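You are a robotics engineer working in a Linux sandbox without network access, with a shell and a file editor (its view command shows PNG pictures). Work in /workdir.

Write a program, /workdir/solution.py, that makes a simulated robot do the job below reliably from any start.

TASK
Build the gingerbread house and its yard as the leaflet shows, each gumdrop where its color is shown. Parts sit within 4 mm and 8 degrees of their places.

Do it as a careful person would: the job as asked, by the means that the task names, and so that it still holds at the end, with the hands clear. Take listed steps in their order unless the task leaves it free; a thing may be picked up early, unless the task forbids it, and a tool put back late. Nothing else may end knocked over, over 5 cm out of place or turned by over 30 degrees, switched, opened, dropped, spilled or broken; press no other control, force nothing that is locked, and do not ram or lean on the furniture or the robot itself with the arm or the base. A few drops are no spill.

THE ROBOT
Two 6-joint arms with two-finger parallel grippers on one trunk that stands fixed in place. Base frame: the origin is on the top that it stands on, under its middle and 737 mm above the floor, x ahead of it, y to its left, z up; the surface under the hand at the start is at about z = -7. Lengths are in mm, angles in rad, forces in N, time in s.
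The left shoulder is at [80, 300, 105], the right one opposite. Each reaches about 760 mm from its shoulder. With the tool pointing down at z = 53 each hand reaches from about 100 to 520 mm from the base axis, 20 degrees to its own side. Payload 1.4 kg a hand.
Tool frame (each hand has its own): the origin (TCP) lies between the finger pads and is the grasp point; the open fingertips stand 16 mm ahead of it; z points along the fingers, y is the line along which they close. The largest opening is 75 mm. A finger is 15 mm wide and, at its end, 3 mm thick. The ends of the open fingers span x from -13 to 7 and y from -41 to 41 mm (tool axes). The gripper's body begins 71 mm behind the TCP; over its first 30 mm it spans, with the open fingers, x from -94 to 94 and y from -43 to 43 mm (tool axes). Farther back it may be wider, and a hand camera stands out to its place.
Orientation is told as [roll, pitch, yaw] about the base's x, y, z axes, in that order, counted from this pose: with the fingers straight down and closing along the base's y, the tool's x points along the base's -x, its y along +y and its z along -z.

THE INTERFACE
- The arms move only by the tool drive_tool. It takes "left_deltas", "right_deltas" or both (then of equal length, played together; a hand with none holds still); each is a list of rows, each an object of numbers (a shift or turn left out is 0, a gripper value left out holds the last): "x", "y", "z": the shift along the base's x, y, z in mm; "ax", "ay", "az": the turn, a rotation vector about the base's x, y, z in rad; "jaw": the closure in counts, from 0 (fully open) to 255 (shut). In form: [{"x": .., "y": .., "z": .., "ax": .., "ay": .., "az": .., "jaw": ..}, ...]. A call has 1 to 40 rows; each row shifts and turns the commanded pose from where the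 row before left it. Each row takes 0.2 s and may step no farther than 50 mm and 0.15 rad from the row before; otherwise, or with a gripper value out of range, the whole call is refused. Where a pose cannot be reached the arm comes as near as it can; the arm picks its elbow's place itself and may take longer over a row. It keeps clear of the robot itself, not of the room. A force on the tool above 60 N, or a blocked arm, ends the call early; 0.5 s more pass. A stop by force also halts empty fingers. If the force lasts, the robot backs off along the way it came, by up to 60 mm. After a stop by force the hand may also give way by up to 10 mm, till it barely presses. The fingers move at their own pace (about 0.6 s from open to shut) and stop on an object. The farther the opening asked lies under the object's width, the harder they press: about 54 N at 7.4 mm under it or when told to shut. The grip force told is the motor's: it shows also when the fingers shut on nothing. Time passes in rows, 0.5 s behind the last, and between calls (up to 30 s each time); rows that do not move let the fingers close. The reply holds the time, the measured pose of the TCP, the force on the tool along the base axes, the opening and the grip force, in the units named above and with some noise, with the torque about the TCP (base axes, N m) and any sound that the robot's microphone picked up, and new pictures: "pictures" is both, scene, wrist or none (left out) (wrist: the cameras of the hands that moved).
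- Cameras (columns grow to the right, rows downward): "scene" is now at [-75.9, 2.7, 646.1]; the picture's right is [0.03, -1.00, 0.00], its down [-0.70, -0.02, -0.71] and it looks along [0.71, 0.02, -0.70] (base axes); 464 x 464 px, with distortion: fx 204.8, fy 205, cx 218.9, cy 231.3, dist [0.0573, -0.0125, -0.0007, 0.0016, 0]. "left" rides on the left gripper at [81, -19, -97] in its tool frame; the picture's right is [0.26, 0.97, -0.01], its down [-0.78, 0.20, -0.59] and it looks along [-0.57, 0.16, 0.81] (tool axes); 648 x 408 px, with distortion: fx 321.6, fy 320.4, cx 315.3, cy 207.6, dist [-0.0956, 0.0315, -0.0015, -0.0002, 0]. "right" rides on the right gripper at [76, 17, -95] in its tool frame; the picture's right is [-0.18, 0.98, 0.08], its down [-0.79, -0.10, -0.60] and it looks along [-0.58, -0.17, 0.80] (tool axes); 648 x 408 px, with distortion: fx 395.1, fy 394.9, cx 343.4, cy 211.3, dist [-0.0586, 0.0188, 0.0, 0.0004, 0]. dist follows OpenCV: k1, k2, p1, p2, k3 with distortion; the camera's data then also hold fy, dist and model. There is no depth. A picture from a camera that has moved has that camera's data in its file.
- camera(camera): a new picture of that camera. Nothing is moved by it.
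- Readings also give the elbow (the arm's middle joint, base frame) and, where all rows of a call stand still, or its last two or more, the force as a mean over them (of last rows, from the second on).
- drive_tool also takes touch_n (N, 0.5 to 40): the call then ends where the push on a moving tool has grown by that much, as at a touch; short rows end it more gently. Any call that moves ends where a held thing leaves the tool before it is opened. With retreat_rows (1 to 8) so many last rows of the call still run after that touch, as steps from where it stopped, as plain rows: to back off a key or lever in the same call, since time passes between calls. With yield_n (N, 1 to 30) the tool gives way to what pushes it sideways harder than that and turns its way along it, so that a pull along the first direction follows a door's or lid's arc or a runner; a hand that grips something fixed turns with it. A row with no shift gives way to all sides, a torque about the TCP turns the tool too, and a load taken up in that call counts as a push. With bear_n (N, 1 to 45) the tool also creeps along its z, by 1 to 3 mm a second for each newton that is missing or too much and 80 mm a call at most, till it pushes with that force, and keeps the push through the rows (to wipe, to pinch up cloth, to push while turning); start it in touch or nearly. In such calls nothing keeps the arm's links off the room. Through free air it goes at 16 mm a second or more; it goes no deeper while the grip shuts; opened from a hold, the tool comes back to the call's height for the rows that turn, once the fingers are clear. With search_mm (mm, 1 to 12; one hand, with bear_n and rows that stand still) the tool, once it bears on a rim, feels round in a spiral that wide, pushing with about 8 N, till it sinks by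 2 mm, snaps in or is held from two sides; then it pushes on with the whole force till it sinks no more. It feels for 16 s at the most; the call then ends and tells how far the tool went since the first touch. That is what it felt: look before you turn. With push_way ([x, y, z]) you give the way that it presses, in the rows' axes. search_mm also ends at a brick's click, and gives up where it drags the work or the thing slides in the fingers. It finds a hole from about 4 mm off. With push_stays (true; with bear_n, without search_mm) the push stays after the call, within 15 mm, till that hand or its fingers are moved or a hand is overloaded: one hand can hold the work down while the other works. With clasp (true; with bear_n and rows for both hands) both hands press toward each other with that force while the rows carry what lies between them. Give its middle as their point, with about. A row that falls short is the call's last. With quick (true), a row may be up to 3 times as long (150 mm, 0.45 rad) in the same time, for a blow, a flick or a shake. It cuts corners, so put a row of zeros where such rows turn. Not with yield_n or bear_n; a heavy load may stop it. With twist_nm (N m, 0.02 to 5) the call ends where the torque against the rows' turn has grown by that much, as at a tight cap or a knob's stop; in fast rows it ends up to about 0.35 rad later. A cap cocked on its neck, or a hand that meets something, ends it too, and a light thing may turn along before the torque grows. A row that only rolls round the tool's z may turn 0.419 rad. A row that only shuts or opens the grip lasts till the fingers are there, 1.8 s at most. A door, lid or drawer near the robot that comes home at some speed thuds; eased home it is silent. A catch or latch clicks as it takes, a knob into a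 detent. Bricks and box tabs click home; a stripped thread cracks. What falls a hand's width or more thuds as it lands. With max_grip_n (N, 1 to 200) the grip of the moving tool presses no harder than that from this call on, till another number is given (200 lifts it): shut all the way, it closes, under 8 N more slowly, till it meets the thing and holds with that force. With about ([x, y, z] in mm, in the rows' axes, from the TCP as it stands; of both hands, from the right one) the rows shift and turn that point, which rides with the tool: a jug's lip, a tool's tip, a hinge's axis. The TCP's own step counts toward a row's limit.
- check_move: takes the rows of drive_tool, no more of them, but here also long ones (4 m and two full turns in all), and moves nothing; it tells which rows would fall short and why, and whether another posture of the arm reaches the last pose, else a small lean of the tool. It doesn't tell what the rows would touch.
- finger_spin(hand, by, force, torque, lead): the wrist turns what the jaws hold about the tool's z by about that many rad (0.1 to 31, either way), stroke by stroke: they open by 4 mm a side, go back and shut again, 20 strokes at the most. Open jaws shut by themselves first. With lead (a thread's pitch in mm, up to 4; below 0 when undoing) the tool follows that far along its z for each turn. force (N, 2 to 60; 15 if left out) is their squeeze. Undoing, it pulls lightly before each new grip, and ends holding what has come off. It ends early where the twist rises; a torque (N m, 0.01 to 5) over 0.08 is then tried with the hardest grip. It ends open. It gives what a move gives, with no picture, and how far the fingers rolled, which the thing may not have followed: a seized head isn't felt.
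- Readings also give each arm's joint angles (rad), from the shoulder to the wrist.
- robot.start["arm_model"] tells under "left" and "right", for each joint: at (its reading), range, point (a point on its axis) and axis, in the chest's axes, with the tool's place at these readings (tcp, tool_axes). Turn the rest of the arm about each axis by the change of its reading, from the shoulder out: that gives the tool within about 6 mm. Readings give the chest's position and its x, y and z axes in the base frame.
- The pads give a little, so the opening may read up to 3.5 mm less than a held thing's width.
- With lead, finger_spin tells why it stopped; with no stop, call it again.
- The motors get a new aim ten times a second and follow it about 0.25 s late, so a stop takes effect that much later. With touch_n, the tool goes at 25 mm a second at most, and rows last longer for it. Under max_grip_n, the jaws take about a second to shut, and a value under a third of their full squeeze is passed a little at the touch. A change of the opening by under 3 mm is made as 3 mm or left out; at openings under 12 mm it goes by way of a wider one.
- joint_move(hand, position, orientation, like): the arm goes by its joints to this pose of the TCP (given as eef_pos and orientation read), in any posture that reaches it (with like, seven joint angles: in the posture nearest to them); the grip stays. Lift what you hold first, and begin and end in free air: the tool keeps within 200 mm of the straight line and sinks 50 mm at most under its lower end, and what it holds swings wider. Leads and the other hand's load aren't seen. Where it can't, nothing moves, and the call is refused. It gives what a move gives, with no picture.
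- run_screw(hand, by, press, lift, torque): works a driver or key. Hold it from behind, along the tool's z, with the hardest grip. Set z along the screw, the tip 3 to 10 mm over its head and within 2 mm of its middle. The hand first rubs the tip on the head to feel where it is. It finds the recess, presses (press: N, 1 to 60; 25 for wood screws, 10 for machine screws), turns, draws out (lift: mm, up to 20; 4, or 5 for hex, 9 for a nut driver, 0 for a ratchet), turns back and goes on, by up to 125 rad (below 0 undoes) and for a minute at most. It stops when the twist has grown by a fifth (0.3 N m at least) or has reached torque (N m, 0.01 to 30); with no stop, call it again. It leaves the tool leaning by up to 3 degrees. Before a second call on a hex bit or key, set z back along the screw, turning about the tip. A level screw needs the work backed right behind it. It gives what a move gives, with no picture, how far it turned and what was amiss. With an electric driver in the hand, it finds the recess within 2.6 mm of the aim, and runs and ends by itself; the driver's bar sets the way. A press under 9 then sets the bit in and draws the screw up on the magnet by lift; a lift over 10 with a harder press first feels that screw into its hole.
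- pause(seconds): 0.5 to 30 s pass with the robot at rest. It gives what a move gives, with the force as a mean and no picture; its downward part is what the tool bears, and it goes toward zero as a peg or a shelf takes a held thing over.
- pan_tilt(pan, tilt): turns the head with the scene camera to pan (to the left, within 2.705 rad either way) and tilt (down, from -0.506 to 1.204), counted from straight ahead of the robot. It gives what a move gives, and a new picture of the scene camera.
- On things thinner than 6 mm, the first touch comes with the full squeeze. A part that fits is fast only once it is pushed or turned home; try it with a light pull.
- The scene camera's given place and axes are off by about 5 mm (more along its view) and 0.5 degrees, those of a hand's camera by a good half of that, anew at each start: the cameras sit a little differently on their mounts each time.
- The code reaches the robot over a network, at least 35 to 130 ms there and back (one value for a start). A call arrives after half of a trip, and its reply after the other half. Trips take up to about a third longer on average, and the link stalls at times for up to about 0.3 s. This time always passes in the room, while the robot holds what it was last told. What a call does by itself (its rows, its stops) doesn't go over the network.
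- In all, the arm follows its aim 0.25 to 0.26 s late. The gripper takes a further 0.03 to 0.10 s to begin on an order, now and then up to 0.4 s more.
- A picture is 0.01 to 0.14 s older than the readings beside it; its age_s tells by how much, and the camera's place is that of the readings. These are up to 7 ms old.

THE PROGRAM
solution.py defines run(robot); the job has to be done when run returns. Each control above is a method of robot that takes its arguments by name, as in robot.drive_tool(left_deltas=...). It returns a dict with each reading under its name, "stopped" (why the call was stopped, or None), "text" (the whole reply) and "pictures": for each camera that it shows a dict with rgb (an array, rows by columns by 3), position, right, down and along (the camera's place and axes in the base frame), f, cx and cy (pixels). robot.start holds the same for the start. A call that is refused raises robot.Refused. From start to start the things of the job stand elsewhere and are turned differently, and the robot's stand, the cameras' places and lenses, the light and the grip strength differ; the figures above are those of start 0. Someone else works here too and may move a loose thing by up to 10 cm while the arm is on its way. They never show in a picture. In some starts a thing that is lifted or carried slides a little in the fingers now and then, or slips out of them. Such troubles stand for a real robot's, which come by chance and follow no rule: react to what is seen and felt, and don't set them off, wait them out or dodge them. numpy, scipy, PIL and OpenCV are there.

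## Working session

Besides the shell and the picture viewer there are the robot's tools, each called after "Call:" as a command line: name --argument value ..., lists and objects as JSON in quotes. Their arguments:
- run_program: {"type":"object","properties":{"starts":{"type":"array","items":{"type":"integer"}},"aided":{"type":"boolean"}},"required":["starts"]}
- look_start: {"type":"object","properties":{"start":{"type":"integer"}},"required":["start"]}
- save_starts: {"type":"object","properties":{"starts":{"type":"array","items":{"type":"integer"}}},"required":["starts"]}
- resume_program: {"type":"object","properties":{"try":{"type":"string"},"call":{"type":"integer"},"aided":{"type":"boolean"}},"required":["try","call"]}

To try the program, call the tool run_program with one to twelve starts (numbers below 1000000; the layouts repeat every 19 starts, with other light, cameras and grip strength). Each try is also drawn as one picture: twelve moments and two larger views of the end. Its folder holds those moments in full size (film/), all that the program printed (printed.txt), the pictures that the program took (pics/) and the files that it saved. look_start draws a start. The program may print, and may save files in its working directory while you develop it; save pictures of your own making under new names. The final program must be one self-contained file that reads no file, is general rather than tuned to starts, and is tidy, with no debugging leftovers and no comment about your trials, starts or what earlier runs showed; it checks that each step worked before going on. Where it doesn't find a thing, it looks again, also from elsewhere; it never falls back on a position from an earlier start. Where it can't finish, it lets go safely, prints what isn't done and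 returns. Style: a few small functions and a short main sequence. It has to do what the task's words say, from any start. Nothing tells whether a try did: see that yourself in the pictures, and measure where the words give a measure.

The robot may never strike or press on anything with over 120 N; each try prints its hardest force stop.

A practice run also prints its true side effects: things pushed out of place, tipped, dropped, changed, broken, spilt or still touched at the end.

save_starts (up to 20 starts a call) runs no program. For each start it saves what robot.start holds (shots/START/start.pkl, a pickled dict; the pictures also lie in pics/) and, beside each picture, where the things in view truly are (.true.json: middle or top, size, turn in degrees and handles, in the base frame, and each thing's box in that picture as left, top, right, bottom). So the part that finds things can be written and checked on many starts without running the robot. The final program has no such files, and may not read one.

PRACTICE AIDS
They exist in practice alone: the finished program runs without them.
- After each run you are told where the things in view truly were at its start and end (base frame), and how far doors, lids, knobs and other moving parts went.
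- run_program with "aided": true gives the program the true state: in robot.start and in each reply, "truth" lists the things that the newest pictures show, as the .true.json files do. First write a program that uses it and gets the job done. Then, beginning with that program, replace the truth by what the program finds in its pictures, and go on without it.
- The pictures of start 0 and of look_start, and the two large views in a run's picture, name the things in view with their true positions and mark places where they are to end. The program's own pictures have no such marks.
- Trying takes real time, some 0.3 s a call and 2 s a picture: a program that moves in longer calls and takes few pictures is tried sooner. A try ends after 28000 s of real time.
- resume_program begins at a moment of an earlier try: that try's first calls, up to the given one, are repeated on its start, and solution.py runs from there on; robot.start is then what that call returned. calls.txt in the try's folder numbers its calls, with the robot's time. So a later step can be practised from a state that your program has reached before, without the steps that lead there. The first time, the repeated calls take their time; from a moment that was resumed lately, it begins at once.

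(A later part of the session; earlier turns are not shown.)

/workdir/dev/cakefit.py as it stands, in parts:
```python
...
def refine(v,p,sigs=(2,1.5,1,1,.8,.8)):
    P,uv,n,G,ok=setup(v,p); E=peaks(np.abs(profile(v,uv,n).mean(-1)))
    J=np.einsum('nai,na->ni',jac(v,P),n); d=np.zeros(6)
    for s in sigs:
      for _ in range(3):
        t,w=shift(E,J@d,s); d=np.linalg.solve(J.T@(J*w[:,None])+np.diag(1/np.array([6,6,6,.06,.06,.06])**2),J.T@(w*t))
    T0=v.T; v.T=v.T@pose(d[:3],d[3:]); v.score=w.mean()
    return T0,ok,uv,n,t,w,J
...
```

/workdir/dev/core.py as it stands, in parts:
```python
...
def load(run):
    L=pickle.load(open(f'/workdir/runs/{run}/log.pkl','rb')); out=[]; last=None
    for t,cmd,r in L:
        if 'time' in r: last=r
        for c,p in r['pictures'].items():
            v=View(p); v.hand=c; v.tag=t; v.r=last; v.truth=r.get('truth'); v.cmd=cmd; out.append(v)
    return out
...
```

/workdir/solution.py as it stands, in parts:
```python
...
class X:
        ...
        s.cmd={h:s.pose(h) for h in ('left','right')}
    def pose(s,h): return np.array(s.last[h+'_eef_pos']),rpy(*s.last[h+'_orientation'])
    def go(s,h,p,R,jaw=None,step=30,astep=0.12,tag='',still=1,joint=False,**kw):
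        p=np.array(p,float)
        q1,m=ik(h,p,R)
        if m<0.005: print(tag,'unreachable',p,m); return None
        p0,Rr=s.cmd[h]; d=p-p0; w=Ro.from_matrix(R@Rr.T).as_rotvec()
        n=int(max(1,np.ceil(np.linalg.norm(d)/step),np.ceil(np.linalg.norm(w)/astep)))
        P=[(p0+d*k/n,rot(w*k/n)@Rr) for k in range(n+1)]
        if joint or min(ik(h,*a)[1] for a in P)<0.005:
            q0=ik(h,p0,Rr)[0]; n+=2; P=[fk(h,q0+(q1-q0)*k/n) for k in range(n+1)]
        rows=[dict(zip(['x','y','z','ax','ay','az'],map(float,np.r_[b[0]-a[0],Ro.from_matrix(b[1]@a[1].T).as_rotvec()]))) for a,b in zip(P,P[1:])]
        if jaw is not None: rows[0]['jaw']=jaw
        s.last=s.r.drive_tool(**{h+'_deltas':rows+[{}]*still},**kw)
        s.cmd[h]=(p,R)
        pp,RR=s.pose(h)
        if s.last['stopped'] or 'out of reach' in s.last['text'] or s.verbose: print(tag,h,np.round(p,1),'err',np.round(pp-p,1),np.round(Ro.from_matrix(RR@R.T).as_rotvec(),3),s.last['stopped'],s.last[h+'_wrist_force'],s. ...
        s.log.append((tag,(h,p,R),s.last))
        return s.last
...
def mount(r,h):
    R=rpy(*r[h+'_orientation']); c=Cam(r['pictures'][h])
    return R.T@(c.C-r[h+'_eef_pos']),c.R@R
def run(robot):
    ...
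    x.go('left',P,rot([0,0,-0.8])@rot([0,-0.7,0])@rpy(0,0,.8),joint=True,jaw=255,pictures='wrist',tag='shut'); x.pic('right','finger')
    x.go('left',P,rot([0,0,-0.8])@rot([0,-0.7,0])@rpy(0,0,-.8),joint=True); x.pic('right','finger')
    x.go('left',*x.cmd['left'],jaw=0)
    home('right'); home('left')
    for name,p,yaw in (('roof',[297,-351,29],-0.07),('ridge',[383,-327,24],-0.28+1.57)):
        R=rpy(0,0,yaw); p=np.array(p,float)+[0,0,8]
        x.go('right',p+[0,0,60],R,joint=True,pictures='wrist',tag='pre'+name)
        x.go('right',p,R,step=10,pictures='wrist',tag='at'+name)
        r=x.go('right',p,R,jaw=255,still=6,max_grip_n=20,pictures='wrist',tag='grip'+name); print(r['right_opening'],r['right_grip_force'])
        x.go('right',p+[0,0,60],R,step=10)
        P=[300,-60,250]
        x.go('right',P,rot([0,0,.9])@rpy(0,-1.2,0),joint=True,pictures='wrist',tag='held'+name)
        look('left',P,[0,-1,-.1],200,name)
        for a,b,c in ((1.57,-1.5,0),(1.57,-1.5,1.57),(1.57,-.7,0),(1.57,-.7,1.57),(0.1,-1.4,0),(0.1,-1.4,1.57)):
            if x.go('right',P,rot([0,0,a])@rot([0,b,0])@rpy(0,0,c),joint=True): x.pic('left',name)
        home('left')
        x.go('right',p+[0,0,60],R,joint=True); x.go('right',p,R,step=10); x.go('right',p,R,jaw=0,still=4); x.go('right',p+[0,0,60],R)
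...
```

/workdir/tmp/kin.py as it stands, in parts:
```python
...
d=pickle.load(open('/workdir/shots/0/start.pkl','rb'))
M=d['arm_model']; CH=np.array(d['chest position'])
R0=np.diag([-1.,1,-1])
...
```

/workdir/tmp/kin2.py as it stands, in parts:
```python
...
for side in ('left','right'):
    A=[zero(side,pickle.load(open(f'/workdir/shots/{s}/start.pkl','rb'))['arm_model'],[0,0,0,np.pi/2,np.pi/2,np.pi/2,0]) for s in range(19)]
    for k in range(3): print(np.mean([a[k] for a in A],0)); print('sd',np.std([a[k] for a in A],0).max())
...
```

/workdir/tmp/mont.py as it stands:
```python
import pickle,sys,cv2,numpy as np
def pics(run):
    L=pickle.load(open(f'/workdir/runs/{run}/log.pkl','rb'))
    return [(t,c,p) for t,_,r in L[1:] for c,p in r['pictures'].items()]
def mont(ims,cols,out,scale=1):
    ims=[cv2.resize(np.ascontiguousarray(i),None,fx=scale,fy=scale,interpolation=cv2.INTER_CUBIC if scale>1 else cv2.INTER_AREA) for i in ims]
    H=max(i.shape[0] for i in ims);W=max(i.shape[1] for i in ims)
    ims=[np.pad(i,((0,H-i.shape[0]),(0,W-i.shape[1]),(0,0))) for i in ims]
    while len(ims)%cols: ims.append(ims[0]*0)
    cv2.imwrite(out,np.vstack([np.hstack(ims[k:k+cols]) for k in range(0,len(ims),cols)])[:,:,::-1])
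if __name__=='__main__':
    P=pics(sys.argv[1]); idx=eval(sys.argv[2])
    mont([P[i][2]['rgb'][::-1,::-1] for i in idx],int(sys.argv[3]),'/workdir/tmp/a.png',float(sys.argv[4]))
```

View /workdir/tmp/a.png

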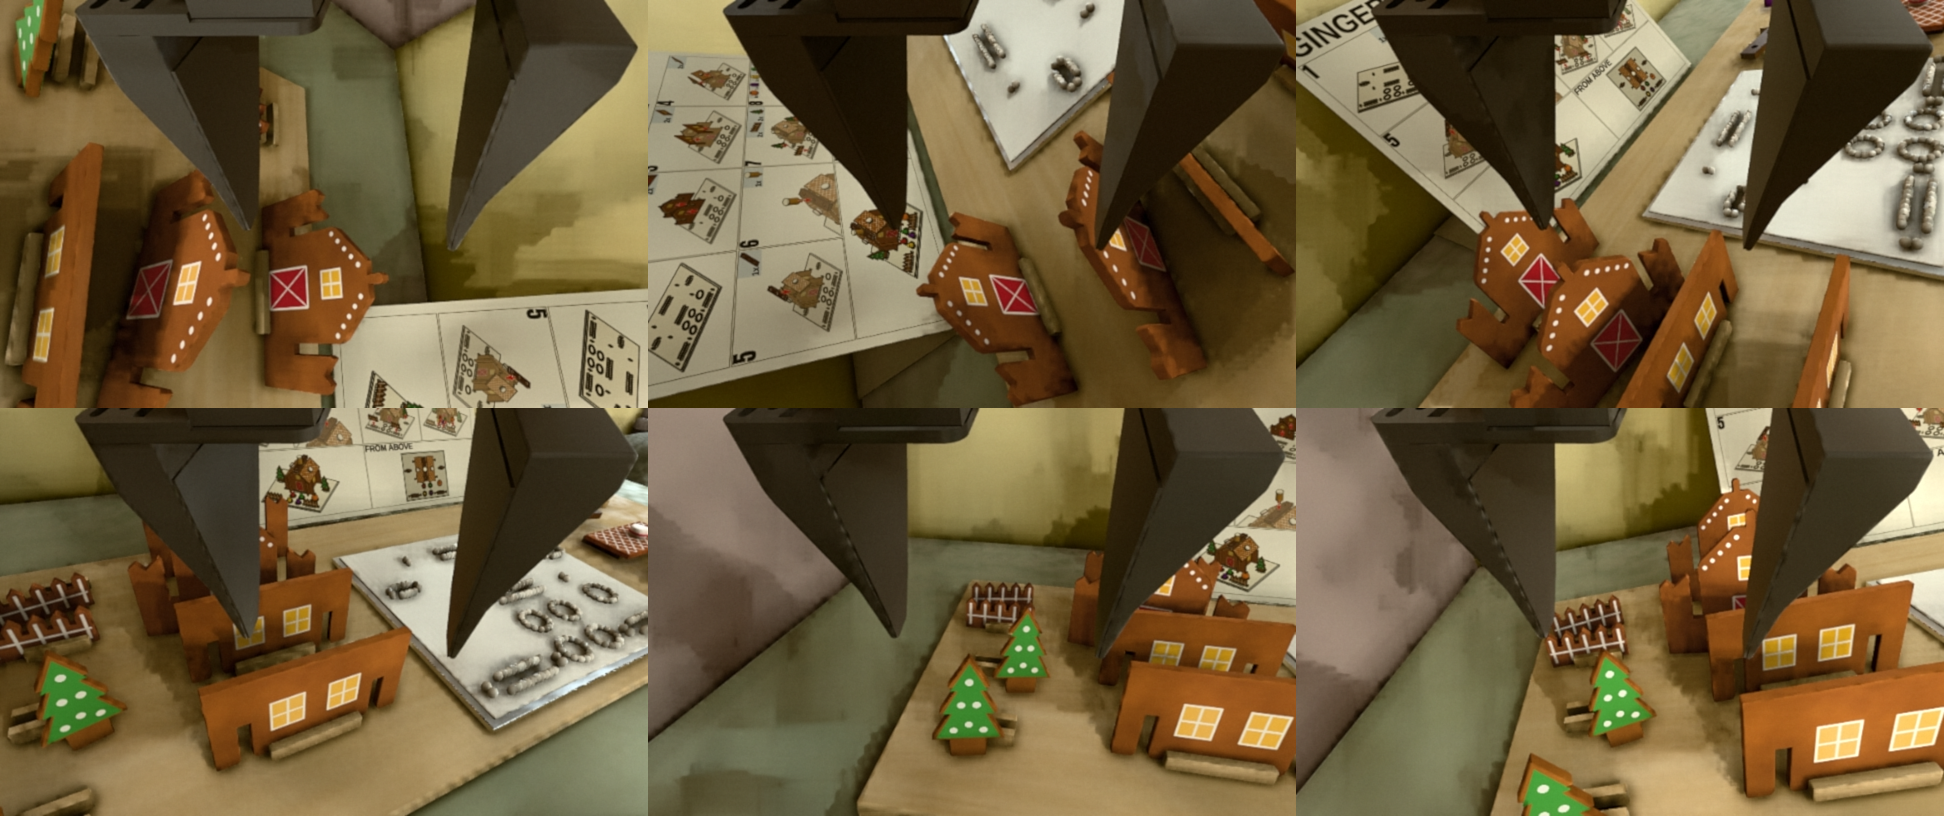

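```bash
cd /workdir/dev; python3 - <<'E'
from core import *
V=load('008_start22')
mont([V[i].rgb[::-1,::-1] for i in (25,27,37,38,41,42)],3,'/workdir/tmp/a.png',.9)
E
```

```text
(no output)
```

View /workdir/tmp/a.png

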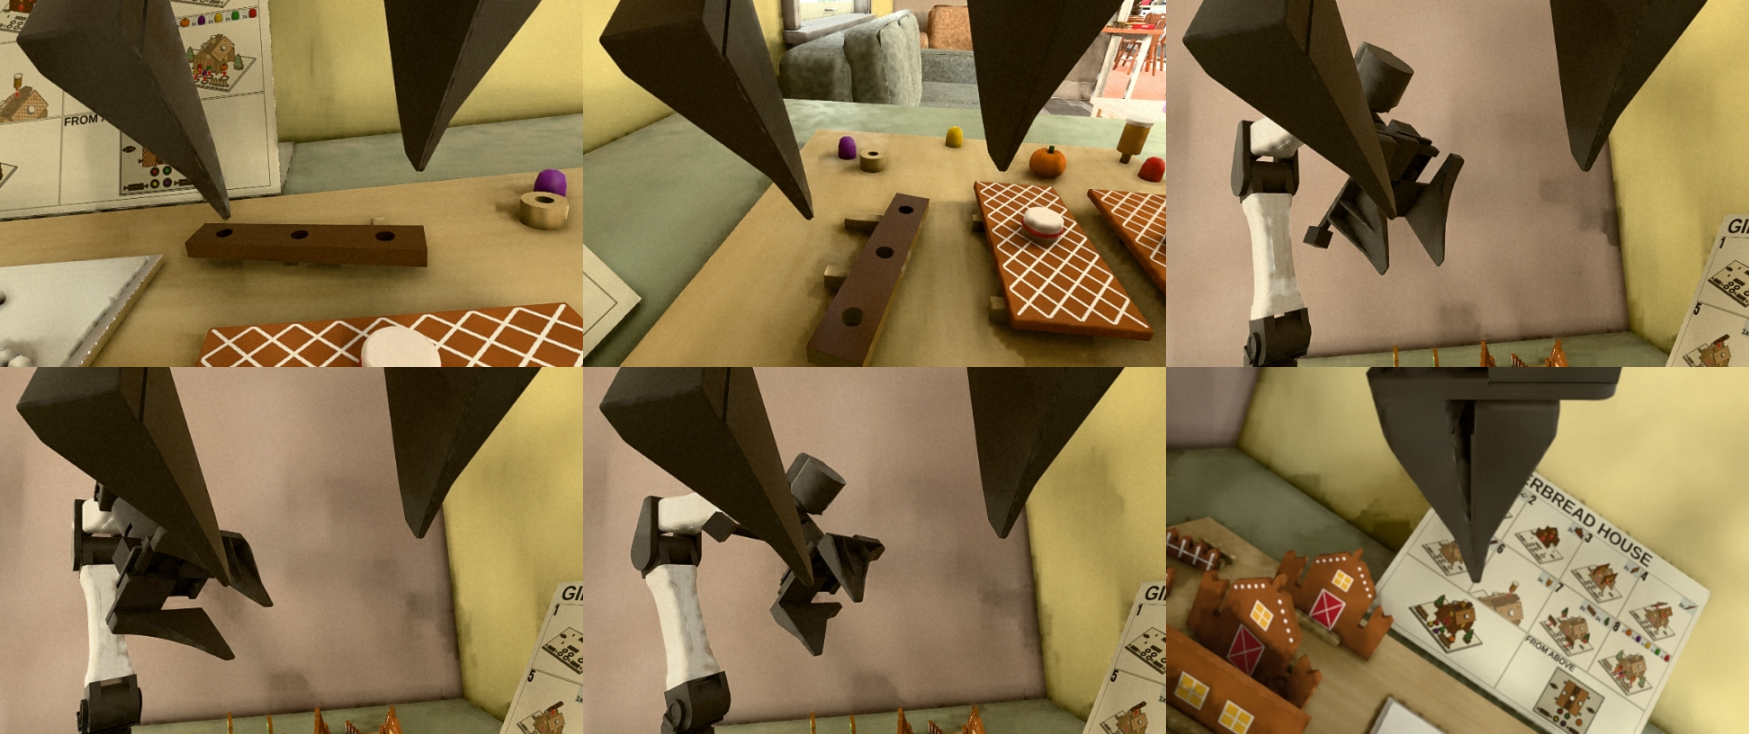

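```bash
mkdir -p /workdir/src /workdir/exp; cd /workdir/src
cat > 00_head.py <<'E'
"""Build the gingerbread house and its yard with two arms and their hand cameras.

Everything is reckoned in the cake board's frame (mm): the origin is the middle of the icing,
x points away from the robot, y to the left and z up. The icing beads serve as the target on
which the arms are calibrated. Parts are found and measured by fitting their shapes to pictures.
"""
import itertools
from types import SimpleNamespace

import cv2
import numpy as np
from numpy.linalg import inv, norm
from scipy.spatial import cKDTree
from scipy.spatial.transform import Rotation

X, Y, Z = np.eye(3)


class Trouble(Exception):
    """A step did not work; the message tells why."""


E
cat > 10_geom.py <<'E'
# ---------------------------------------------------------------- geometry

def pose(shift=(0, 0, 0), turn=(0, 0, 0)):
    """4x4 poses from shifts and rotation vectors; leading axes are broadcast."""
    shift, turn = np.broadcast_arrays(np.array(shift, float), np.array(turn, float))
    out = np.tile(np.eye(4), shift.shape[:-1] + (1, 1))
    out[..., :3, :3] = Rotation.from_rotvec(turn.reshape(-1, 3).copy()).as_matrix().reshape(turn.shape + (3,))
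    out[..., :3, 3] = shift
    return out


def turned(axis, angle):
    return pose(turn=np.multiply.outer(angle, axis))


def twist(frame):
    """Shift and rotation vector of poses, as six numbers each."""
    turn = Rotation.from_matrix(frame[..., :3, :3].reshape(-1, 3, 3)).as_rotvec()
    return np.concatenate([frame[..., :3, 3], turn.reshape(frame.shape[:-2] + (3,))], -1)


def step_between(start, end):
    """Shift and turn from one pose to another, in the axes that both are given in."""
    step = twist(end @ inv(start))
    step[..., :3] = end[..., :3, 3] - start[..., :3, 3]
    return step


def stepped(start, step):
    end = pose(turn=step[..., 3:]) @ start
    end[..., :3, 3] = start[..., :3, 3] + step[..., :3]
    return end


def carry(frame, points):
    """Points given in a frame (or in each of many), told in the frame's parent."""
    return np.asarray(points) @ np.swapaxes(frame[..., :3, :3], -1, -2) + frame[..., None, :3, 3]


def unit(vectors):
    return vectors / (norm(vectors, axis=-1, keepdims=True) + 1e-12)


def grid(*axes):
    """All combinations of the given values, one to a row."""
    return np.stack(np.meshgrid(*axes, indexing="ij"), -1).reshape(-1, len(axes)).astype(float)


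def solve(slopes, wanted, weights, sigma):
    """Weighted least squares with a prior of zero +- sigma; gives the answer and its information."""
    information = slopes.T @ (slopes * weights[:, None])
    prior = np.diag(np.asarray(sigma, float) ** -2)
    return np.linalg.solve(information + prior, slopes.T @ (weights * wanted)), information


# ---------------------------------------------------------------- arm kinematics

AXES = np.array([Z, Y, Y, Y, X, Z])
LINKS = np.array([[20, 0, 0], [0, 0, 264], [245, 0, 60], [0, 0, -74], [0, 0, 0], [-44, 0, -166.3]])
JOINT_RANGE = np.array([[-2.0, -1.535, -1.535, -3.1, -1.535, -2.059], [2.0, 2.059, 1.483, -0.035, 1.535, 2.059]])
FINGERS_DOWN = pose(turn=np.pi * Y)
HAND_MASS_CENTRE = np.array([[-43.0, 0, -131]])
SAG_PER_LEVER = np.array([0, 2.4e-5, 4e-6, 5.2e-5, 1.8e-5, 0])
WRIST_PLAY = np.array([0, 0, 0, 0.0026, 0.0033, 0])
SHOULDER_PLAY = 0.0021


def link_frames(joints):
    """The six joint frames and the tool frame, seen from the shoulder."""
    frame, frames = np.eye(4), []
    for i in range(6):
        frames.append(frame @ turned(AXES[i], joints[..., i]))
        frame = frames[-1] @ pose(LINKS[i])
    return np.stack(frames + [frame @ FINGERS_DOWN], -3)


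def joint_angles(tool):
    """Joint angles for tool poses seen from the shoulder, and the margin to the arm's limits."""
    hand = tool @ FINGERS_DOWN @ pose(-LINKS[5])
    x, y, z = np.moveaxis(hand[..., :3, 3], -1, 0)
    swing = np.arctan2(y, x)
    wrist = turned(Z, -swing) @ hand
    pitch = np.arctan2(wrist[..., 0, 2], wrist[..., 2, 2])
    side, roll = -np.arcsin(np.clip(wrist[..., 1, 2], -1, 1)), np.arctan2(wrist[..., 1, 0], wrist[..., 1, 1])
    out, up = np.hypot(x, y) - LINKS[0, 0] - LINKS[3, 2] * np.sin(pitch), z - LINKS[3, 2] * np.cos(pitch)
    upper, fore = norm(LINKS[1]), norm(LINKS[2])
    stretch = (out ** 2 + up ** 2 - upper ** 2 - fore ** 2) / (2 * upper * fore)
    fold = np.arccos(np.clip(stretch, -1, 1))
    lift = np.arctan2(out, up) - np.arctan2(fore * np.sin(fold), upper + fore * np.cos(fold))
    elbow = fold - np.arctan2(LINKS[2, 0], LINKS[2, 2])
    joints = np.stack([swing, lift, elbow, pitch - lift - elbow, side, roll], -1)
    margin = np.minimum(joints - JOINT_RANGE[0], JOINT_RANGE[1] - joints).min(-1)
    return joints, np.minimum(margin, 0.98 - stretch)


def sag(joints):
    """How far the hand's weight turns each joint beyond its reading."""
    frames = link_frames(joints)
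    arms = carry(frames[..., 6, :, :], HAND_MASS_CENTRE) - frames[..., :6, :3, 3]
    levers = (np.cross(arms, -Z) * np.einsum("...ijk,ik->...ij", frames[..., :6, :3, :3], AXES)).sum(-1)
    return SAG_PER_LEVER * levers + WRIST_PLAY * np.tanh(levers / 7.5)


E
cat > 20_view.py <<'E'
# ---------------------------------------------------------------- pictures

def sample(image, pixels, border=cv2.BORDER_CONSTANT):
    """The image's values at pixel positions of any array shape."""
    flat = np.float32(pixels).reshape(-1, 2)
    padded = np.pad(flat, ((0, -len(flat) % 1024 + 1024), (0, 0))).reshape(-1, 1024, 2)
    values = cv2.remap(image, padded, None, cv2.INTER_LINEAR, borderMode=border)
    return values.reshape((-1,) + image.shape[2:])[:len(flat)].reshape(pixels.shape[:-1] + image.shape[2:])


class View:
    """A picture with its lens and its camera's pose."""

    def __init__(self, picture):
        self.rgb = picture["rgb"]
        axes = Rotation.from_matrix(np.transpose([picture["right"], picture["down"], picture["along"]]))
        self.pose = self.reading = pose(picture["position"], axes.as_rotvec())
        self.focal = np.array([picture["f"], picture.get("fy", picture["f"])])
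        self.centre = np.array([picture["cx"], picture["cy"]])
        self.distortion = np.array(picture.get("dist", np.zeros(5)), float)
        self.log = np.log(cv2.GaussianBlur(np.float32(self.rgb), (0, 0), 0.7) + 10)
        self.free = np.ones(self.rgb.shape[:2], np.float32)

    @property
    def eye(self):
        return self.pose[:3, 3]

    def depth(self, points):
        return (points - self.eye) @ self.pose[:3, 2]

    def pixels(self, points):
        seen = (points - self.eye) @ self.pose[:3, :3]
        x, y = np.moveaxis(seen[..., :2], -1, 0) / np.maximum(seen[..., 2], 1e-3 + norm(seen[..., :2], axis=-1) / 4)
        k1, k2, p1, p2, k3 = self.distortion
        r = np.minimum(x * x + y * y, 3)
        gain = 1 + r * (k1 + r * (k2 + r * k3))
        bent = [x * gain + 2 * p1 * x * y + p2 * (r + 2 * x * x), y * gain + 2 * p2 * x * y + p1 * (r + 2 * y * y)]
        return np.stack(bent, -1) * self.focal + self.centre

    def slopes(self, points, pivot):
        """How the points' pixels move with each of the six small motions of the pivot frame."""
        steps = np.diag([1e-2] * 3 + [1e-4] * 3)
        moved = carry(pivot @ pose(steps[:, :3], steps[:, 3:]) @ inv(pivot), points)
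        return np.moveaxis(self.pixels(moved) - self.pixels(points), 0, -1) / steps.diagonal()

    def shows(self, points):
        return sample(self.free, self.pixels(points)) > 0.99


E
cat > 30_cake.py <<'E'
# ---------------------------------------------------------------- the cake board

ICING_HALF = (105.8, 125.0)
GABLE_X = (69.3, -11.65)
HOUSE_X = 28.83
TREE_AT, FENCE_AT, PUMPKIN_AT = (28.83, 100.2), (-88.7, 78.95), (-43.45, -78.9)
GUMDROPS_AT = grid((-48.25, -84.85), (19.25, -19.25))


def groove(x, y, half, count, stop):
    """Beads (x, y, z, radius, half height) of two rows with a stop at each end."""
    spots = np.r_[grid((-6.35, 6.35), np.linspace(-half, half, count)), grid((-2.9, 2.9), (-stop, stop))]
    return np.c_[spots + (x, y), np.tile((3.66, 3.0, 3.97), (len(spots), 1))]


def ring(x, y, radius, count):
    angles = np.arange(count) * 2 * np.pi / count
    return np.c_[x + radius * np.sin(angles), y - radius * np.cos(angles), np.tile((2.3, 2.6, 2.7), (count, 1))]


def bead_heights(beads, points, eye):
    """At what share of its height a bead is met on the way from each point to the eye; 0 if none is."""
    radii = beads[:, [3, 3, 4]]
    start, way = (points[:, None] - beads[:, :3]) / radii, unit((eye - points)[:, None] / radii)
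    along = -(start * way).sum(-1)
    inside = 0.98 - (start * start).sum(-1) + along * along
    heights = (along + np.sqrt(abs(inside))) * way[..., 2] * radii[:, 2] / (beads[:, 2] + beads[:, 4])
    return np.where(inside > 0, heights, 0).max(1).clip(0)


class Cake:
    """The iced board with its piped beads, at a given scale of the kit."""

    def __init__(self, scale):
        groups = [groove(x, 0, 25.95, 12, 67.4) for x in GABLE_X] + [ring(*PUMPKIN_AT, 12.9, 17)]
        groups += [ring(x, y, 11.5, 15) for x, y in GUMDROPS_AT]
        for side in (1, -1):
            groups.append(groove(TREE_AT[0], side * TREE_AT[1], 6.9, 4, 14.35))
            groups.append(groove(FENCE_AT[0], side * FENCE_AT[1], 21.2, 10, 35.65))
        self.scale, self.groups = scale, [beads * scale for beads in groups]
        self.corners = np.array([[1, 1, 0], [-1, 1, 0], [-1, -1, 0], [1, -1, 0]]) * (*ICING_HALF, 0) * scale

    def patches(self, eye):
        """For each group of beads: points on the icing, and how bright each looks from the eye."""
        for beads in self.groups:
            low, high = beads.min(0) - 12, beads.max(0) + 12
            points = grid(np.arange(low[0], high[0], 2), np.arange(low[1], high[1], 2), [0])
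            gaps = norm(points[:, None, :2] - beads[:, :2], axis=2)
            points, gaps = points[gaps.min(1) < 12], gaps[gaps.min(1) < 12]
            shade = 1 - 0.7 * np.tanh(0.5 * np.exp(-gaps ** 2 / 50).sum(1))
            heights = bead_heights(beads, points, eye)
            yield points, np.where(heights > 0, 0.25 + 0.7 * heights ** 2, shade)

    def contour(self, eye):
        """Points and tangents of the beads' outlines and of the icing's far edges."""
        found = []
        angles = np.arange(10)[:, None] * np.pi / 5
        for beads in self.groups:
            radii = beads[:, None, [3, 3, 4]]
            way = unit((eye - beads[:, None, :3]) / radii)
            across = unit(np.cross(way, (0.3, 0.1, 0)))
            rim = across * np.cos(angles) + np.cross(way, across) * np.sin(angles)
            edge = np.concatenate([beads[:, None, :3] + rim * radii, np.cross(way, rim) * radii], 2).reshape(-1, 6)
            found.append(edge[(edge[:, 2] > 0.7) & (bead_heights(beads, edge[:, :3], eye) == 0)])
        for start, end in zip(self.corners, np.roll(self.corners, -1, 0)):
            if np.cross(end - start, eye - start)[2] > 0:
                found.append(np.c_[np.linspace(start, end, 62)[1:-1], np.tile(end - start, (60, 1))])
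        found = np.vstack(found)
        return found[:, :3], unit(found[:, 3:])


def find_cake(view):
    """The cake board's rough pose in the base frame: a rectangle that is bluer than the wood round it."""
    blueness = view.log[..., 2] - view.log[..., 0]
    spots = grid(np.arange(-300, 301, 2), np.arange(-360, 361, 2), [0])
    best = (0, None)
    for yaw in np.radians(np.arange(-20, 21)):
        frame = pose((320, 0, 13), yaw * Z)
        top = sample(blueness, view.pixels(carry(frame, spots))).reshape(301, 361)
        rises = [cv2.blur((np.roll(top, -2, axis) - np.roll(top, 2, axis)).clip(-0.3, 0.3), size)
                 for axis, size in enumerate([(121, 1), (1, 101)])]
        for scale in np.arange(0.94, 1.07, 0.015):
            halves = np.int32((np.add(ICING_HALF, 5) * scale / 2).round())
            score = sum(np.roll(rises[i], halves[i], i) - np.roll(rises[i], -halves[i], i) for i in (0, 1))
            if score.max() > best[0]:
                best = (score.max(), frame @ pose(spots[score.argmax()]))
    return best[1]


E
cat > 40_fit.py <<'E'
# ---------------------------------------------------------------- fitting shapes to pictures

ACROSS = np.arange(-10, 10.1, 0.5)


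def edge_evidence(view, points, tangents):
    """Image normals of a contour, and how much of an edge the picture has at each step along them."""
    pixels = view.pixels(points)
    along = unit(view.pixels(points + 0.1 * tangents) - pixels)
    normals = along[:, ::-1] * (1, -1)
    lines = pixels[:, None] + ACROSS[:, None] * normals[:, None]
    profile = sum(sample(view.log, lines + k * along[:, None], cv2.BORDER_REPLICATE) for k in (-1, 0, 1)) / 3
    rise = np.sqrt((np.gradient(profile, 0.5, axis=1) ** 2).mean(2))
    peak = (rise >= np.roll(rise, 1, 1)) & (rise >= np.roll(rise, -1, 1)) & (abs(ACROSS) < ACROSS[-1])
    return normals, cv2.GaussianBlur(np.float32(peak * (rise / (rise + 0.03)) ** 2), (5, 1), 0.8)


def align(contours, pivot, sigma, spreads=(2, 1.4, 1, 0.8)):
    """The small motion that lays contours (view, points, tangents) on the pictures' edges."""
    slopes, evidence = [np.zeros((0, 6))], [np.zeros((0, len(ACROSS)))]
    for view, points, tangents in contours:
        if len(points):
            normals, found = edge_evidence(view, points, tangents)
            slopes.append(np.einsum("nai,na->ni", view.slopes(points, pivot), normals))
            evidence.append(found)
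    slopes, evidence, step = np.vstack(slopes), np.vstack(evidence), np.zeros(6)
    for spread in np.repeat(spreads, 4):
        pull = evidence * np.exp(-0.5 * ((ACROSS - (slopes @ step)[:, None]) / spread) ** 2) / spread + 1e-12
        step, information = solve(slopes, pull @ ACROSS / pull.sum(1), pull.sum(1) / 15, sigma)
    return SimpleNamespace(motion=pivot @ pose(step[:3], step[3:]) @ inv(pivot), information=information,
                           count=len(pull), quality=pull.sum() / (len(pull) + 10))


def match_beads(view, cake, reach, stride):
    """For each group of beads in sight: its middle, its weight and its likeness at shifts in the picture."""
    grey = cv2.GaussianBlur(view.log.mean(2), (0, 0), 0.7 * stride)
    shifts = grid(*[np.arange(-reach, reach + 1, stride)] * 2)
    found = []
    for points, brightness in cake.patches(view.eye):
        shown = view.shows(points)
        if shown.sum() >= 120:
            seen = sample(grey, view.pixels(points[shown])[:, None] + shifts, cv2.BORDER_REPLICATE)
            seen -= seen.mean(0)
            likeness = unit(brightness[shown] - brightness[shown].mean()) @ seen
            likeness /= np.sqrt((seen ** 2).sum(0) + len(seen) * 0.03 ** 2)
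            found.append((points[shown].mean(0), min(1, shown.sum() / 400), likeness))
    return (shifts, *map(np.array, zip(*found))) if found else None


def shift_camera(view, middles, shifts, weights, sigma):
    """Move the view's camera so that most of the middles show shifted as told."""
    slopes, trust = view.slopes(middles, view.pose), weights
    for _ in range(6):
        step = solve(slopes.reshape(-1, 6), shifts.ravel(), 2 * trust.repeat(2), sigma)[0]
        trust = weights / (1 + ((slopes @ step - shifts) ** 2).sum(1) / 4)
    view.pose = view.pose @ inv(pose(step[:3], step[3:]))


def locate_camera(view, cake, searches, sigma):
    """Correct the view's pose by the beads that it shows; searches are (reach, stride) in pixels."""
    for reach, stride in searches:
        matches = match_beads(view, cake, reach, stride)
        if matches:
            shifts, middles, weights, likeness = matches
            if reach > 30:
                side = 2 * reach // stride + 1
                near = [cv2.dilate(row.reshape(side, side), np.ones((3, 3))).ravel() for row in likeness]
                likeness[:] = weights @ (near + 0.3 * likeness) / weights.sum()
            shift_camera(view, middles, shifts[likeness.argmax(1)], weights * likeness.max(1).clip(0) ** 2, sigma)
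    for spreads in ((2, 1.4, 1), (1, 0.8)):
        points, tangents = cake.contour(view.eye)
        shown = view.shows(points)
        fit = align([(view, points[shown], tangents[shown])], view.pose, sigma, spreads)
        view.pose = inv(fit.motion) @ view.pose
    return fit


E
cat > 50_arm.py <<'E'
# ---------------------------------------------------------------- an arm

CALIBRATION_SIGMA = np.r_[[12] * 3, [0.015] * 3, [3] * 3, [0.005] * 3, 0.015, 0.01, 0.015, [0.04] * 3, 0.04]


class Arm:
    """One arm: its calibration against the cake board, its readings and its moves."""

    def __init__(self, robot, side, cake_pose):
        self.robot, self.side, self.sign = robot, side, 1 if side == "left" else -1
        shoulder = np.add(robot.start["chest position"], np.multiply(robot.start["arm_model"][side]["point"][0], X + Y))
        self.shoulder = pose(shoulder)
        self.reply = robot.start
        self.aim = self.tool_reading()
        self.joints, self.play = self.joints_read(self.aim), 0.0
        self.given = inv(cake_pose @ pose(turn=0.017 * Y)) @ self.shoulder, inv(self.aim) @ View(robot.start["pictures"][side]).reading
        self.errors, self.sightings = np.zeros(19), []
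        self.adopt(self.errors)

    def adopt(self, errors):
        self.base = pose(errors[0:3], errors[3:6]) @ self.given[0]
        self.mount = self.given[1] @ pose(errors[6:9], errors[9:12])
        self.offsets, self.scale = errors[12:18], 1 + errors[18]

    def tool_reading(self):
        turn = Rotation.from_euler("xyz", self.reply[self.side + "_orientation"]).as_rotvec()
        return pose(self.reply[self.side + "_eef_pos"], turn) @ FINGERS_DOWN

    def joints_read(self, reading):
        return joint_angles(inv(self.shoulder) @ reading)[0]

    def frames(self, joints):
        """Where the joints and the tool truly are at these readings."""
        return self.base @ link_frames(joints + self.offsets + sag(joints))

    def joints_for(self, tools):
        """The readings at which the tool truly is at these poses, and the margin to the limits."""
        joints = joint_angles(inv(self.base) @ tools)[0] - self.offsets
        joints = joints - sag(joints)
        missed = norm(self.frames(joints)[..., 6, :3, 3] - tools[..., :3, 3], axis=-1)
        margin = np.minimum(joints - JOINT_RANGE[0], JOINT_RANGE[1] - joints).min(-1)
        return joints, np.minimum(margin, joints[..., 2] + 1.1) - (missed > 1)

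    @property
    def true_joints(self):
        return self.joints - self.play * np.eye(6)[0]

    @property
    def tool(self):
        return self.frames(self.true_joints)[6]

    @property
    def opening(self):
        return self.reply[self.side + "_opening"]

    def note(self, reading):
        joints = self.joints_read(reading)
        self.play = np.clip(self.play + joints[0] - self.joints[0], -SHOULDER_PLAY, SHOULDER_PLAY)
        self.joints = joints

    def calibrate(self):
        """Fit the arm's errors and the kit's scale to the camera poses measured so far."""
        joints, measured, roots = map(np.array, zip(*self.sightings))

        def misfit(errors):
            self.adopt(errors)
            cameras = self.frames(joints)[:, 6] @ self.mount
            cameras[:, :3, 3] /= self.scale
            return np.einsum("nij,nj->ni", roots, twist(inv(measured) @ cameras)).ravel()

        for _ in range(3):
            now = misfit(self.errors)
            slopes = np.transpose([misfit(self.errors + step) - now for step in np.diag(CALIBRATION_SIGMA * 1e-3)])
            slopes /= CALIBRATION_SIGMA * 1e-3
            wanted, weights = slopes @ self.errors - now, np.ones(len(now))
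            for _ in range(6):
                errors = solve(slopes, wanted, weights, CALIBRATION_SIGMA)[0]
                misses = ((slopes @ errors - wanted).reshape(-1, 6) ** 2).mean(1)
                weights = (1 / (1 + misses / 3)).repeat(6)
            self.errors = errors
        self.adopt(self.errors)
        return np.sqrt(misses)

    def add_sighting(self, view, information, scale):
        measured = view.pose.copy()
        measured[:3, 3] /= scale
        doubt = inv(information / 2 + 1e-6 * np.eye(6)) + np.diag([0.25] * 3 + [0.001] * 3) ** 2
        self.sightings.append((view.joints, measured, np.linalg.cholesky(inv(doubt)).T))

    def picture(self):
        view = View(self.robot.camera(camera=self.side)["pictures"][self.side])
        self.note(view.reading @ inv(self.given[1]))
        view.joints, view.pose = self.true_joints, self.tool @ self.mount
        return view

    def send(self, rows, **options):
        """Play rows of drive_tool; False if the arm was stopped or fell short."""
        for first in range(0, len(rows), 40):
            self.reply = self.robot.drive_tool(**{self.side + "_deltas": rows[first:first + 40]}, **options)
            self.note(self.tool_reading())
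            if self.reply["stopped"] or "out of reach" in self.reply["text"]:
                self.aim = self.tool_reading()
                return False
        return True

    def follow(self, path, **options):
        """Drive through a path of joint readings, one row for each."""
        aims = np.r_[[self.aim], self.shoulder @ link_frames(path)[:, 6]]
        self.aim = aims[-1]
        steps = step_between(aims[:-1], aims[1:])
        return self.send([dict(zip(("x", "y", "z", "ax", "ay", "az"), map(float, step))) for step in steps] + [{}], **options)

    def swing_to(self, joints, pace=1.0):
        """Go to these readings along a straight line in joint space, easing in and out."""
        start = self.joints_read(self.aim)
        tools = link_frames(np.linspace(start, joints, 13))[:, 6]
        steps = step_between(tools[:-1], tools[1:]) * 12
        rows = int(max(norm(steps[:, :3], axis=1).max() / 29, norm(steps[:, 3:], axis=1).max() / 0.09) / pace) + 1
        share = 0.5 - 0.5 * np.cos(np.pi * np.arange(1, rows + 1) / rows)
        return self.follow(start + share[:, None] * (joints - start))

    def slide_to(self, tool, stride=8.0, **options):
        """Take the tool to a pose along a straight line."""
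        start = self.frames(self.joints_read(self.aim))[6]
        step = step_between(start, tool)
        rows = int(max(norm(step[:3]) / stride, norm(step[3:]) / 0.06)) + 1
        return self.follow(self.joints_for(stepped(start, np.linspace(0, step, rows + 1)[1:]))[0], **options)

    def set_jaws(self, opening, force=200, wait=0):
        jaw = float(np.clip(255 * (1 - opening / 75), 0, 255))
        return self.send([{"jaw": jaw}] + [{}] * wait, max_grip_n=force)


E
cat > ../exp/rec.py <<'E'


import pickle as _pk, time as _time
class Rec:
    """records all replies for offline work"""
    def __init__(s, robot):
        s._r=robot; s.start=robot.start; s.Refused=robot.Refused; s.log=[('start',{},robot.start)]; s.notes=[]
    def __getattr__(s,name):
        def f(**kw):
            r=getattr(s._r,name)(**kw); s.log.append((name,kw,r)); return r
        return f
    def truth(s):
        return next((r['truth'] for _,_,r in reversed(s.log) if r.get('truth')),None)
E
cat > ../exp/common.py <<'E'
np.set_printoptions(precision=2,suppress=True,linewidth=170)
SHOTS=[]
def shot(arm,tag,**kw):
    v=arm.picture(); r=arm.robot.log[-1][2]
    SHOTS.append(dict(tag=tag,side=arm.side,picture=r['pictures'][arm.side],pose=v.pose,tool=arm.tool,opening=arm.opening,truth=r.get('truth'),joints=v.joints,**kw))
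    P=np.array([[x,y*(w+arm.opening/2),z] for y in (1,-1) for x,w,z in ((18,9,20),(-20,9,18),(-5,32,-50),(-80,36,-50),(-2,50,-70),(-90,50,-100),(-2,50,-100))])
    cv2.fillConvexPoly(v.free,cv2.convexHull(np.int32(v.pixels(carry(arm.tool,P)))),0)
    return v
def home(arm): arm.swing_to(np.array([0.15*arm.sign,-0.3,-0.05,-0.3,0,0]))
def aimed(arm,turns,point,dist):
    way=(turns@arm.mount)[...,:3,:3]@unit(np.array([0,-.2,1]))
    T=turns.copy(); T[...,:3,3]=point-way*dist-(turns@arm.mount)[...,:3,3]; return T,way
def look(arm,point,d0,dist,zmin=140,rmin=170):
    g=grid(np.arange(-1.6,.4,.1),np.arange(-1,1.01,.1),np.arange(-1.9,2,.15))
    az=np.arctan2(*(np.array(point)-arm.base[:3,3])[[1,0]])
    T,way=aimed(arm,turned(Z,az)@turned(Y,g[:,0])@turned(X,g[:,1])@turned(Z,g[:,2])@FINGERS_DOWN,np.array(point),dist)
    q,m=arm.joints_for(T); C=(T@arm.mount)[:,:3,3]
    ok=(m>.04)&(T[:,2,3]>zmin)&(C[:,2]>zmin+10)&(norm((C-arm.base[:3,3])[:,:2],axis=1)>rmin)&(arm.frames(q)[:,4,2,3]>zmin+40)&(q[:,2]<.9)
    c=np.arccos((way@unit(np.array(d0,float))).clip(-1,1))+.05*abs(q[:,5])+10*~ok
    if c.min()>5: print('no view',point); return False
    r=arm.swing_to(q[c.argmin()])
    if not r: print('short',arm.reply['text'][-400:-150])
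    return r
def startup(robot):
    cp=find_cake(View(robot.start['pictures']['scene']))
    arms=[Arm(robot,s,cp) for s in ('left','right')]
    for a in arms:
        a.swing_to(a.joints+[0,-.35,.1,-.15,0,0]); home(a); a.set_jaws(0)
    for a in arms:
        az=np.arctan2(*(-a.base[[1,0],3])); Q=[]
        for i,(p,sd,r,d) in enumerate(((-.2,0,0,310),(-.5,0,.3,290),(-.45,-.45,1.4,270),(-.5,.45,-1.4,270),(-.3,.3,-.7,250),(0,0,0,250),(-.4,-.2,.9,260),(-.5,-.1,-1.7,270))):
            T=aimed(a,turned(Z,az)@turned(Y,p)@turned(X,sd)@turned(Z,r)@FINGERS_DOWN,np.array([-10,0,0]),d)[0]
            q,m=a.joints_for(T)
            if m<.02 or T[2,3]<120: print('skip',i,m,T[:3,3]); continue
            a.swing_to(q); v=shot(a,'cake'); cake=Cake(a.scale)
            f=locate_camera(v,cake,((60,3),(16,2),(5,1))[len(a.sightings)>3:],[6]*3+[.06]*3); Q.append(f.quality)
            if f.quality>.4: a.add_sighting(v,f.information,cake.scale); res=a.calibrate()
        print(a.side,np.array(Q),res,a.errors[6:9],a.offsets,a.scale); home(a)
    return arms
def run(robot):
    robot=Rec(robot); arms=None
    try:
        arms=startup(robot); main(robot,*arms)
    finally:
        _pk.dump((SHOTS,[(a.base,a.mount,a.offsets,a.scale) for a in arms or []]),open('shots.pkl','wb'))
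E
cat > ../exp/e1.py <<'E'
def settle(a,T,n=6,show=False):
    tgt=T
    for i in range(n):
        e=step_between(a.tool,T)
        if show: print(' ',e[:3],(e[3:]*1000).round(),end='')
        if norm(e[:3])<.6 and not show: break
        tgt=stepped(tgt,e*.6); a.slide_to(tgt)
    if show: print()
def main(robot,L,R):
    Wc=inv(pose([301,-104,12],np.radians(-5)*Z)); loc=lambda p:carry(Wc,[p])[0]
    # gripper seen by the other camera
    P=np.array([0,90,200.])
    def show(a,az,pitch,roll,P):
        q,m=a.joints_for(pose(P)@turned(Z,az)@turned(Y,pitch)@turned(Z,roll)@FINGERS_DOWN)
        if m<.02: print('unreach',az,pitch,roll); return False
        return a.swing_to(q)
    L.set_jaws(75); show(L,-.3,-.5,0,P)
    for d in ([0.1,1,-.25],[.8,.8,-.6]):
        look(R,P+[-10,0,40],d,230)
        for roll in (-1.9,-1.4,-.9,-.4,0.2,.7,1.3,1.7):
            if show(L,-.3,-.5,roll,P): shot(R,'finger',other=L.frames(L.true_joints),oopen=L.opening)
    home(R); home(L)
    def grab(a,b,name,T,P,poses,open_=40,force=20):
        a.set_jaws(open_); up=pose(50*Z)@T
        q,m=a.joints_for(up); print(name,m)
        a.swing_to(a.joints_for(pose(110*Z)@T@pose(turn=(T[:3,:3].T@(-.4*Y))))[0]); a.swing_to(q); shot(a,'pre'+name)
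        a.slide_to(T); settle(a,T,show=True); shot(a,'at'+name)
        a.set_jaws(0,force); print(a.opening,a.reply[a.side+'_grip_force']); shot(a,'grip'+name); a.slide_to(up)
        a.swing_to(a.joints+[0,-.45,.1,-.2,0,0])
        for i,p in enumerate(poses):
            if not show(a,*p,P): continue
            if i==0: look(b,P,[0.1,a.sign,-.15],190); shot(a,'held'+name)
            shot(b,name,other=a.frames(a.true_joints),oopen=a.opening)
        home(b); a.swing_to(q+[0,-.45,.1,-.2,0,0]); a.swing_to(q); a.slide_to(T); settle(a,T); a.set_jaws(open_); a.slide_to(up); a.swing_to(q+[0,-.45,.1,-.2,0,0]); home(a); a.set_jaws(0)
    L.set_jaws(0)
    P=np.array([0,-30,200.]); poses=((.6,-.6,0),(.6,-.6,1.2),(1.2,-1.3,0),(1.2,-1.3,1.5),(0,-1.2,0),(0,-1.2,1.5),(0,-1.2,-1.5))
    grab(R,L,'roof',pose(loc([297,-351,33]))@turned(Z,.02)@FINGERS_DOWN,P,poses)
    grab(R,L,'ridge',pose(loc([383,-327,25]))@turned(Z,1.57-.19)@FINGERS_DOWN,P,poses)
    P=np.array([0,110,200.]); poses=((0,-.5,0),(-.5,-.5,0),(0,-.5,.6))
    grab(L,R,'wall',pose(loc([257,138,62]))@turned(Z,-1.57)@FINGERS_DOWN,P,poses)
    grab(L,R,'tree',pose(loc([250,285,58]))@turned(Z,-1.57+.24)@FINGERS_DOWN,P,poses)
    grab(L,R,'fence',pose(loc([407,273,32]))@turned(Z,-1.57)@FINGERS_DOWN,P,poses,30)
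    grab(L,R,'gable',pose(loc([369,129,92]))@turned(Z,-1.57-.19)@turned(Y,-.5)@FINGERS_DOWN,P,((0,-1,0),(-.5,-1,0),(0,-1,.6)))
E
cat > ../mk.sh <<'E'
#!/bin/bash
cd /workdir; cat src/*.py "$@" > solution.py; python3 -c "import ast;ast.parse(open('/workdir/solution.py').read())"; cat src/*.py > dev/sol.py
E
chmod +x ../mk.sh; cd ..; ./mk.sh exp/rec.py exp/common.py exp/e1.py; cd dev; python3 - <<'E'
import sys; sys.path.insert(0,'/workdir')
from solution import *
import pickle
for s in (22,28,31):
  robot=SimpleNamespace(start=pickle.load(open(f'/workdir/shots/{s}/start.pkl','rb')))
  cp=find_cake(View(robot.start['pictures']['scene'])); print(twist(cp))
  for side in ('left','right'):
    a=Arm(robot,side,cp); az=np.arctan2(*(-a.base[[1,0],3])); o=[]
    for i,(p,sd,r,d) in enumerate(((-.2,0,0,310),(-.5,0,.3,290),(-.45,-.45,1.4,270),(-.5,.45,-1.4,270),(-.3,.3,-.7,250),(0,0,0,250),(-.4,-.2,.9,260),(-.5,-.1,-1.7,270))):
        T=aimed(a,turned(Z,az)@turned(Y,p)@turned(X,sd)@turned(Z,r)@FINGERS_DOWN,np.array([-10,0,0]),d)[0]
        o.append((round(float(a.joints_for(T)[1]),2),round(T[2,3])))
    print(o)
print(a.joints,a.tool[:3,3],a.frames(a.joints+[0,-.35,.1,-.15,0,0])[6,:3,3],a.frames(np.array([0.15*a.sign,-0.3,-0.05,-0.3,0,0]))[6,:3,3])
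E
```

```text
[299.06 -98.78  13.     0.     0.    -0.07]
[(0.15, 152), (0.74, 111), (0.54, 134), (0.55, 107), (0.44, 97), (-1.34, 116), (0.59, 118), (0.28, 105)]
[(0.16, 164), (0.51, 120), (0.37, 133), (0.42, 121), (0.42, 110), (0.13, 126), (0.5, 122), (0.16, 120)]
[360.29  65.58  13.     0.     0.    -0.12]
[(0.28, 139), (0.73, 91), (0.58, 123), (0.62, 120), (0.52, 99), (0.14, 110), (0.67, 101), (0.19, 109)]
[(0.22, 144), (0.81, 94), (0.57, 127), (0.71, 121), (0.48, 100), (-0.21, 114), (0.65, 105), (0.2, 111)]
[279.22  18.89  13.     0.     0.    -0.07]
[(0.27, 141), (0.69, 97), (0.55, 131), (0.56, 107), (0.52, 92), (0.17, 110), (0.64, 109), (0.18, 100)]
[(0.19, 162), (0.67, 118), (0.49, 128), (0.59, 121), (0.47, 110), (0.02, 124), (0.59, 118), (0.24, 121)]
[ 0.01  0.46 -0.29 -0.14  0.   -0.01] [ 138.34 -306.97  106.7 ] [ 132.68 -307.29  193.21] [  59.5  -354.45  265.46]
```

```bash
cd /workdir; python3 - <<'E'
s=open('exp/common.py').read()
s=s.replace("""            T=aimed(a,turned(Z,az)@turned(Y,p)@turned(X,sd)@turned(Z,r)@FINGERS_DOWN,np.array([-10,0,0]),d)[0]
""","""            for d in range(d,500,5):
                T=aimed(a,turned(Z,az)@turned(Y,p)@turned(X,sd)@turned(Z,r)@FINGERS_DOWN,np.array([-10,0,0]),d)[0]
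                if T[2,3]>135: break
""")
open('exp/common.py','w').write(s)
E
./mk.sh exp/rec.py exp/common.py exp/e1.py
```

```text
(no output)
```

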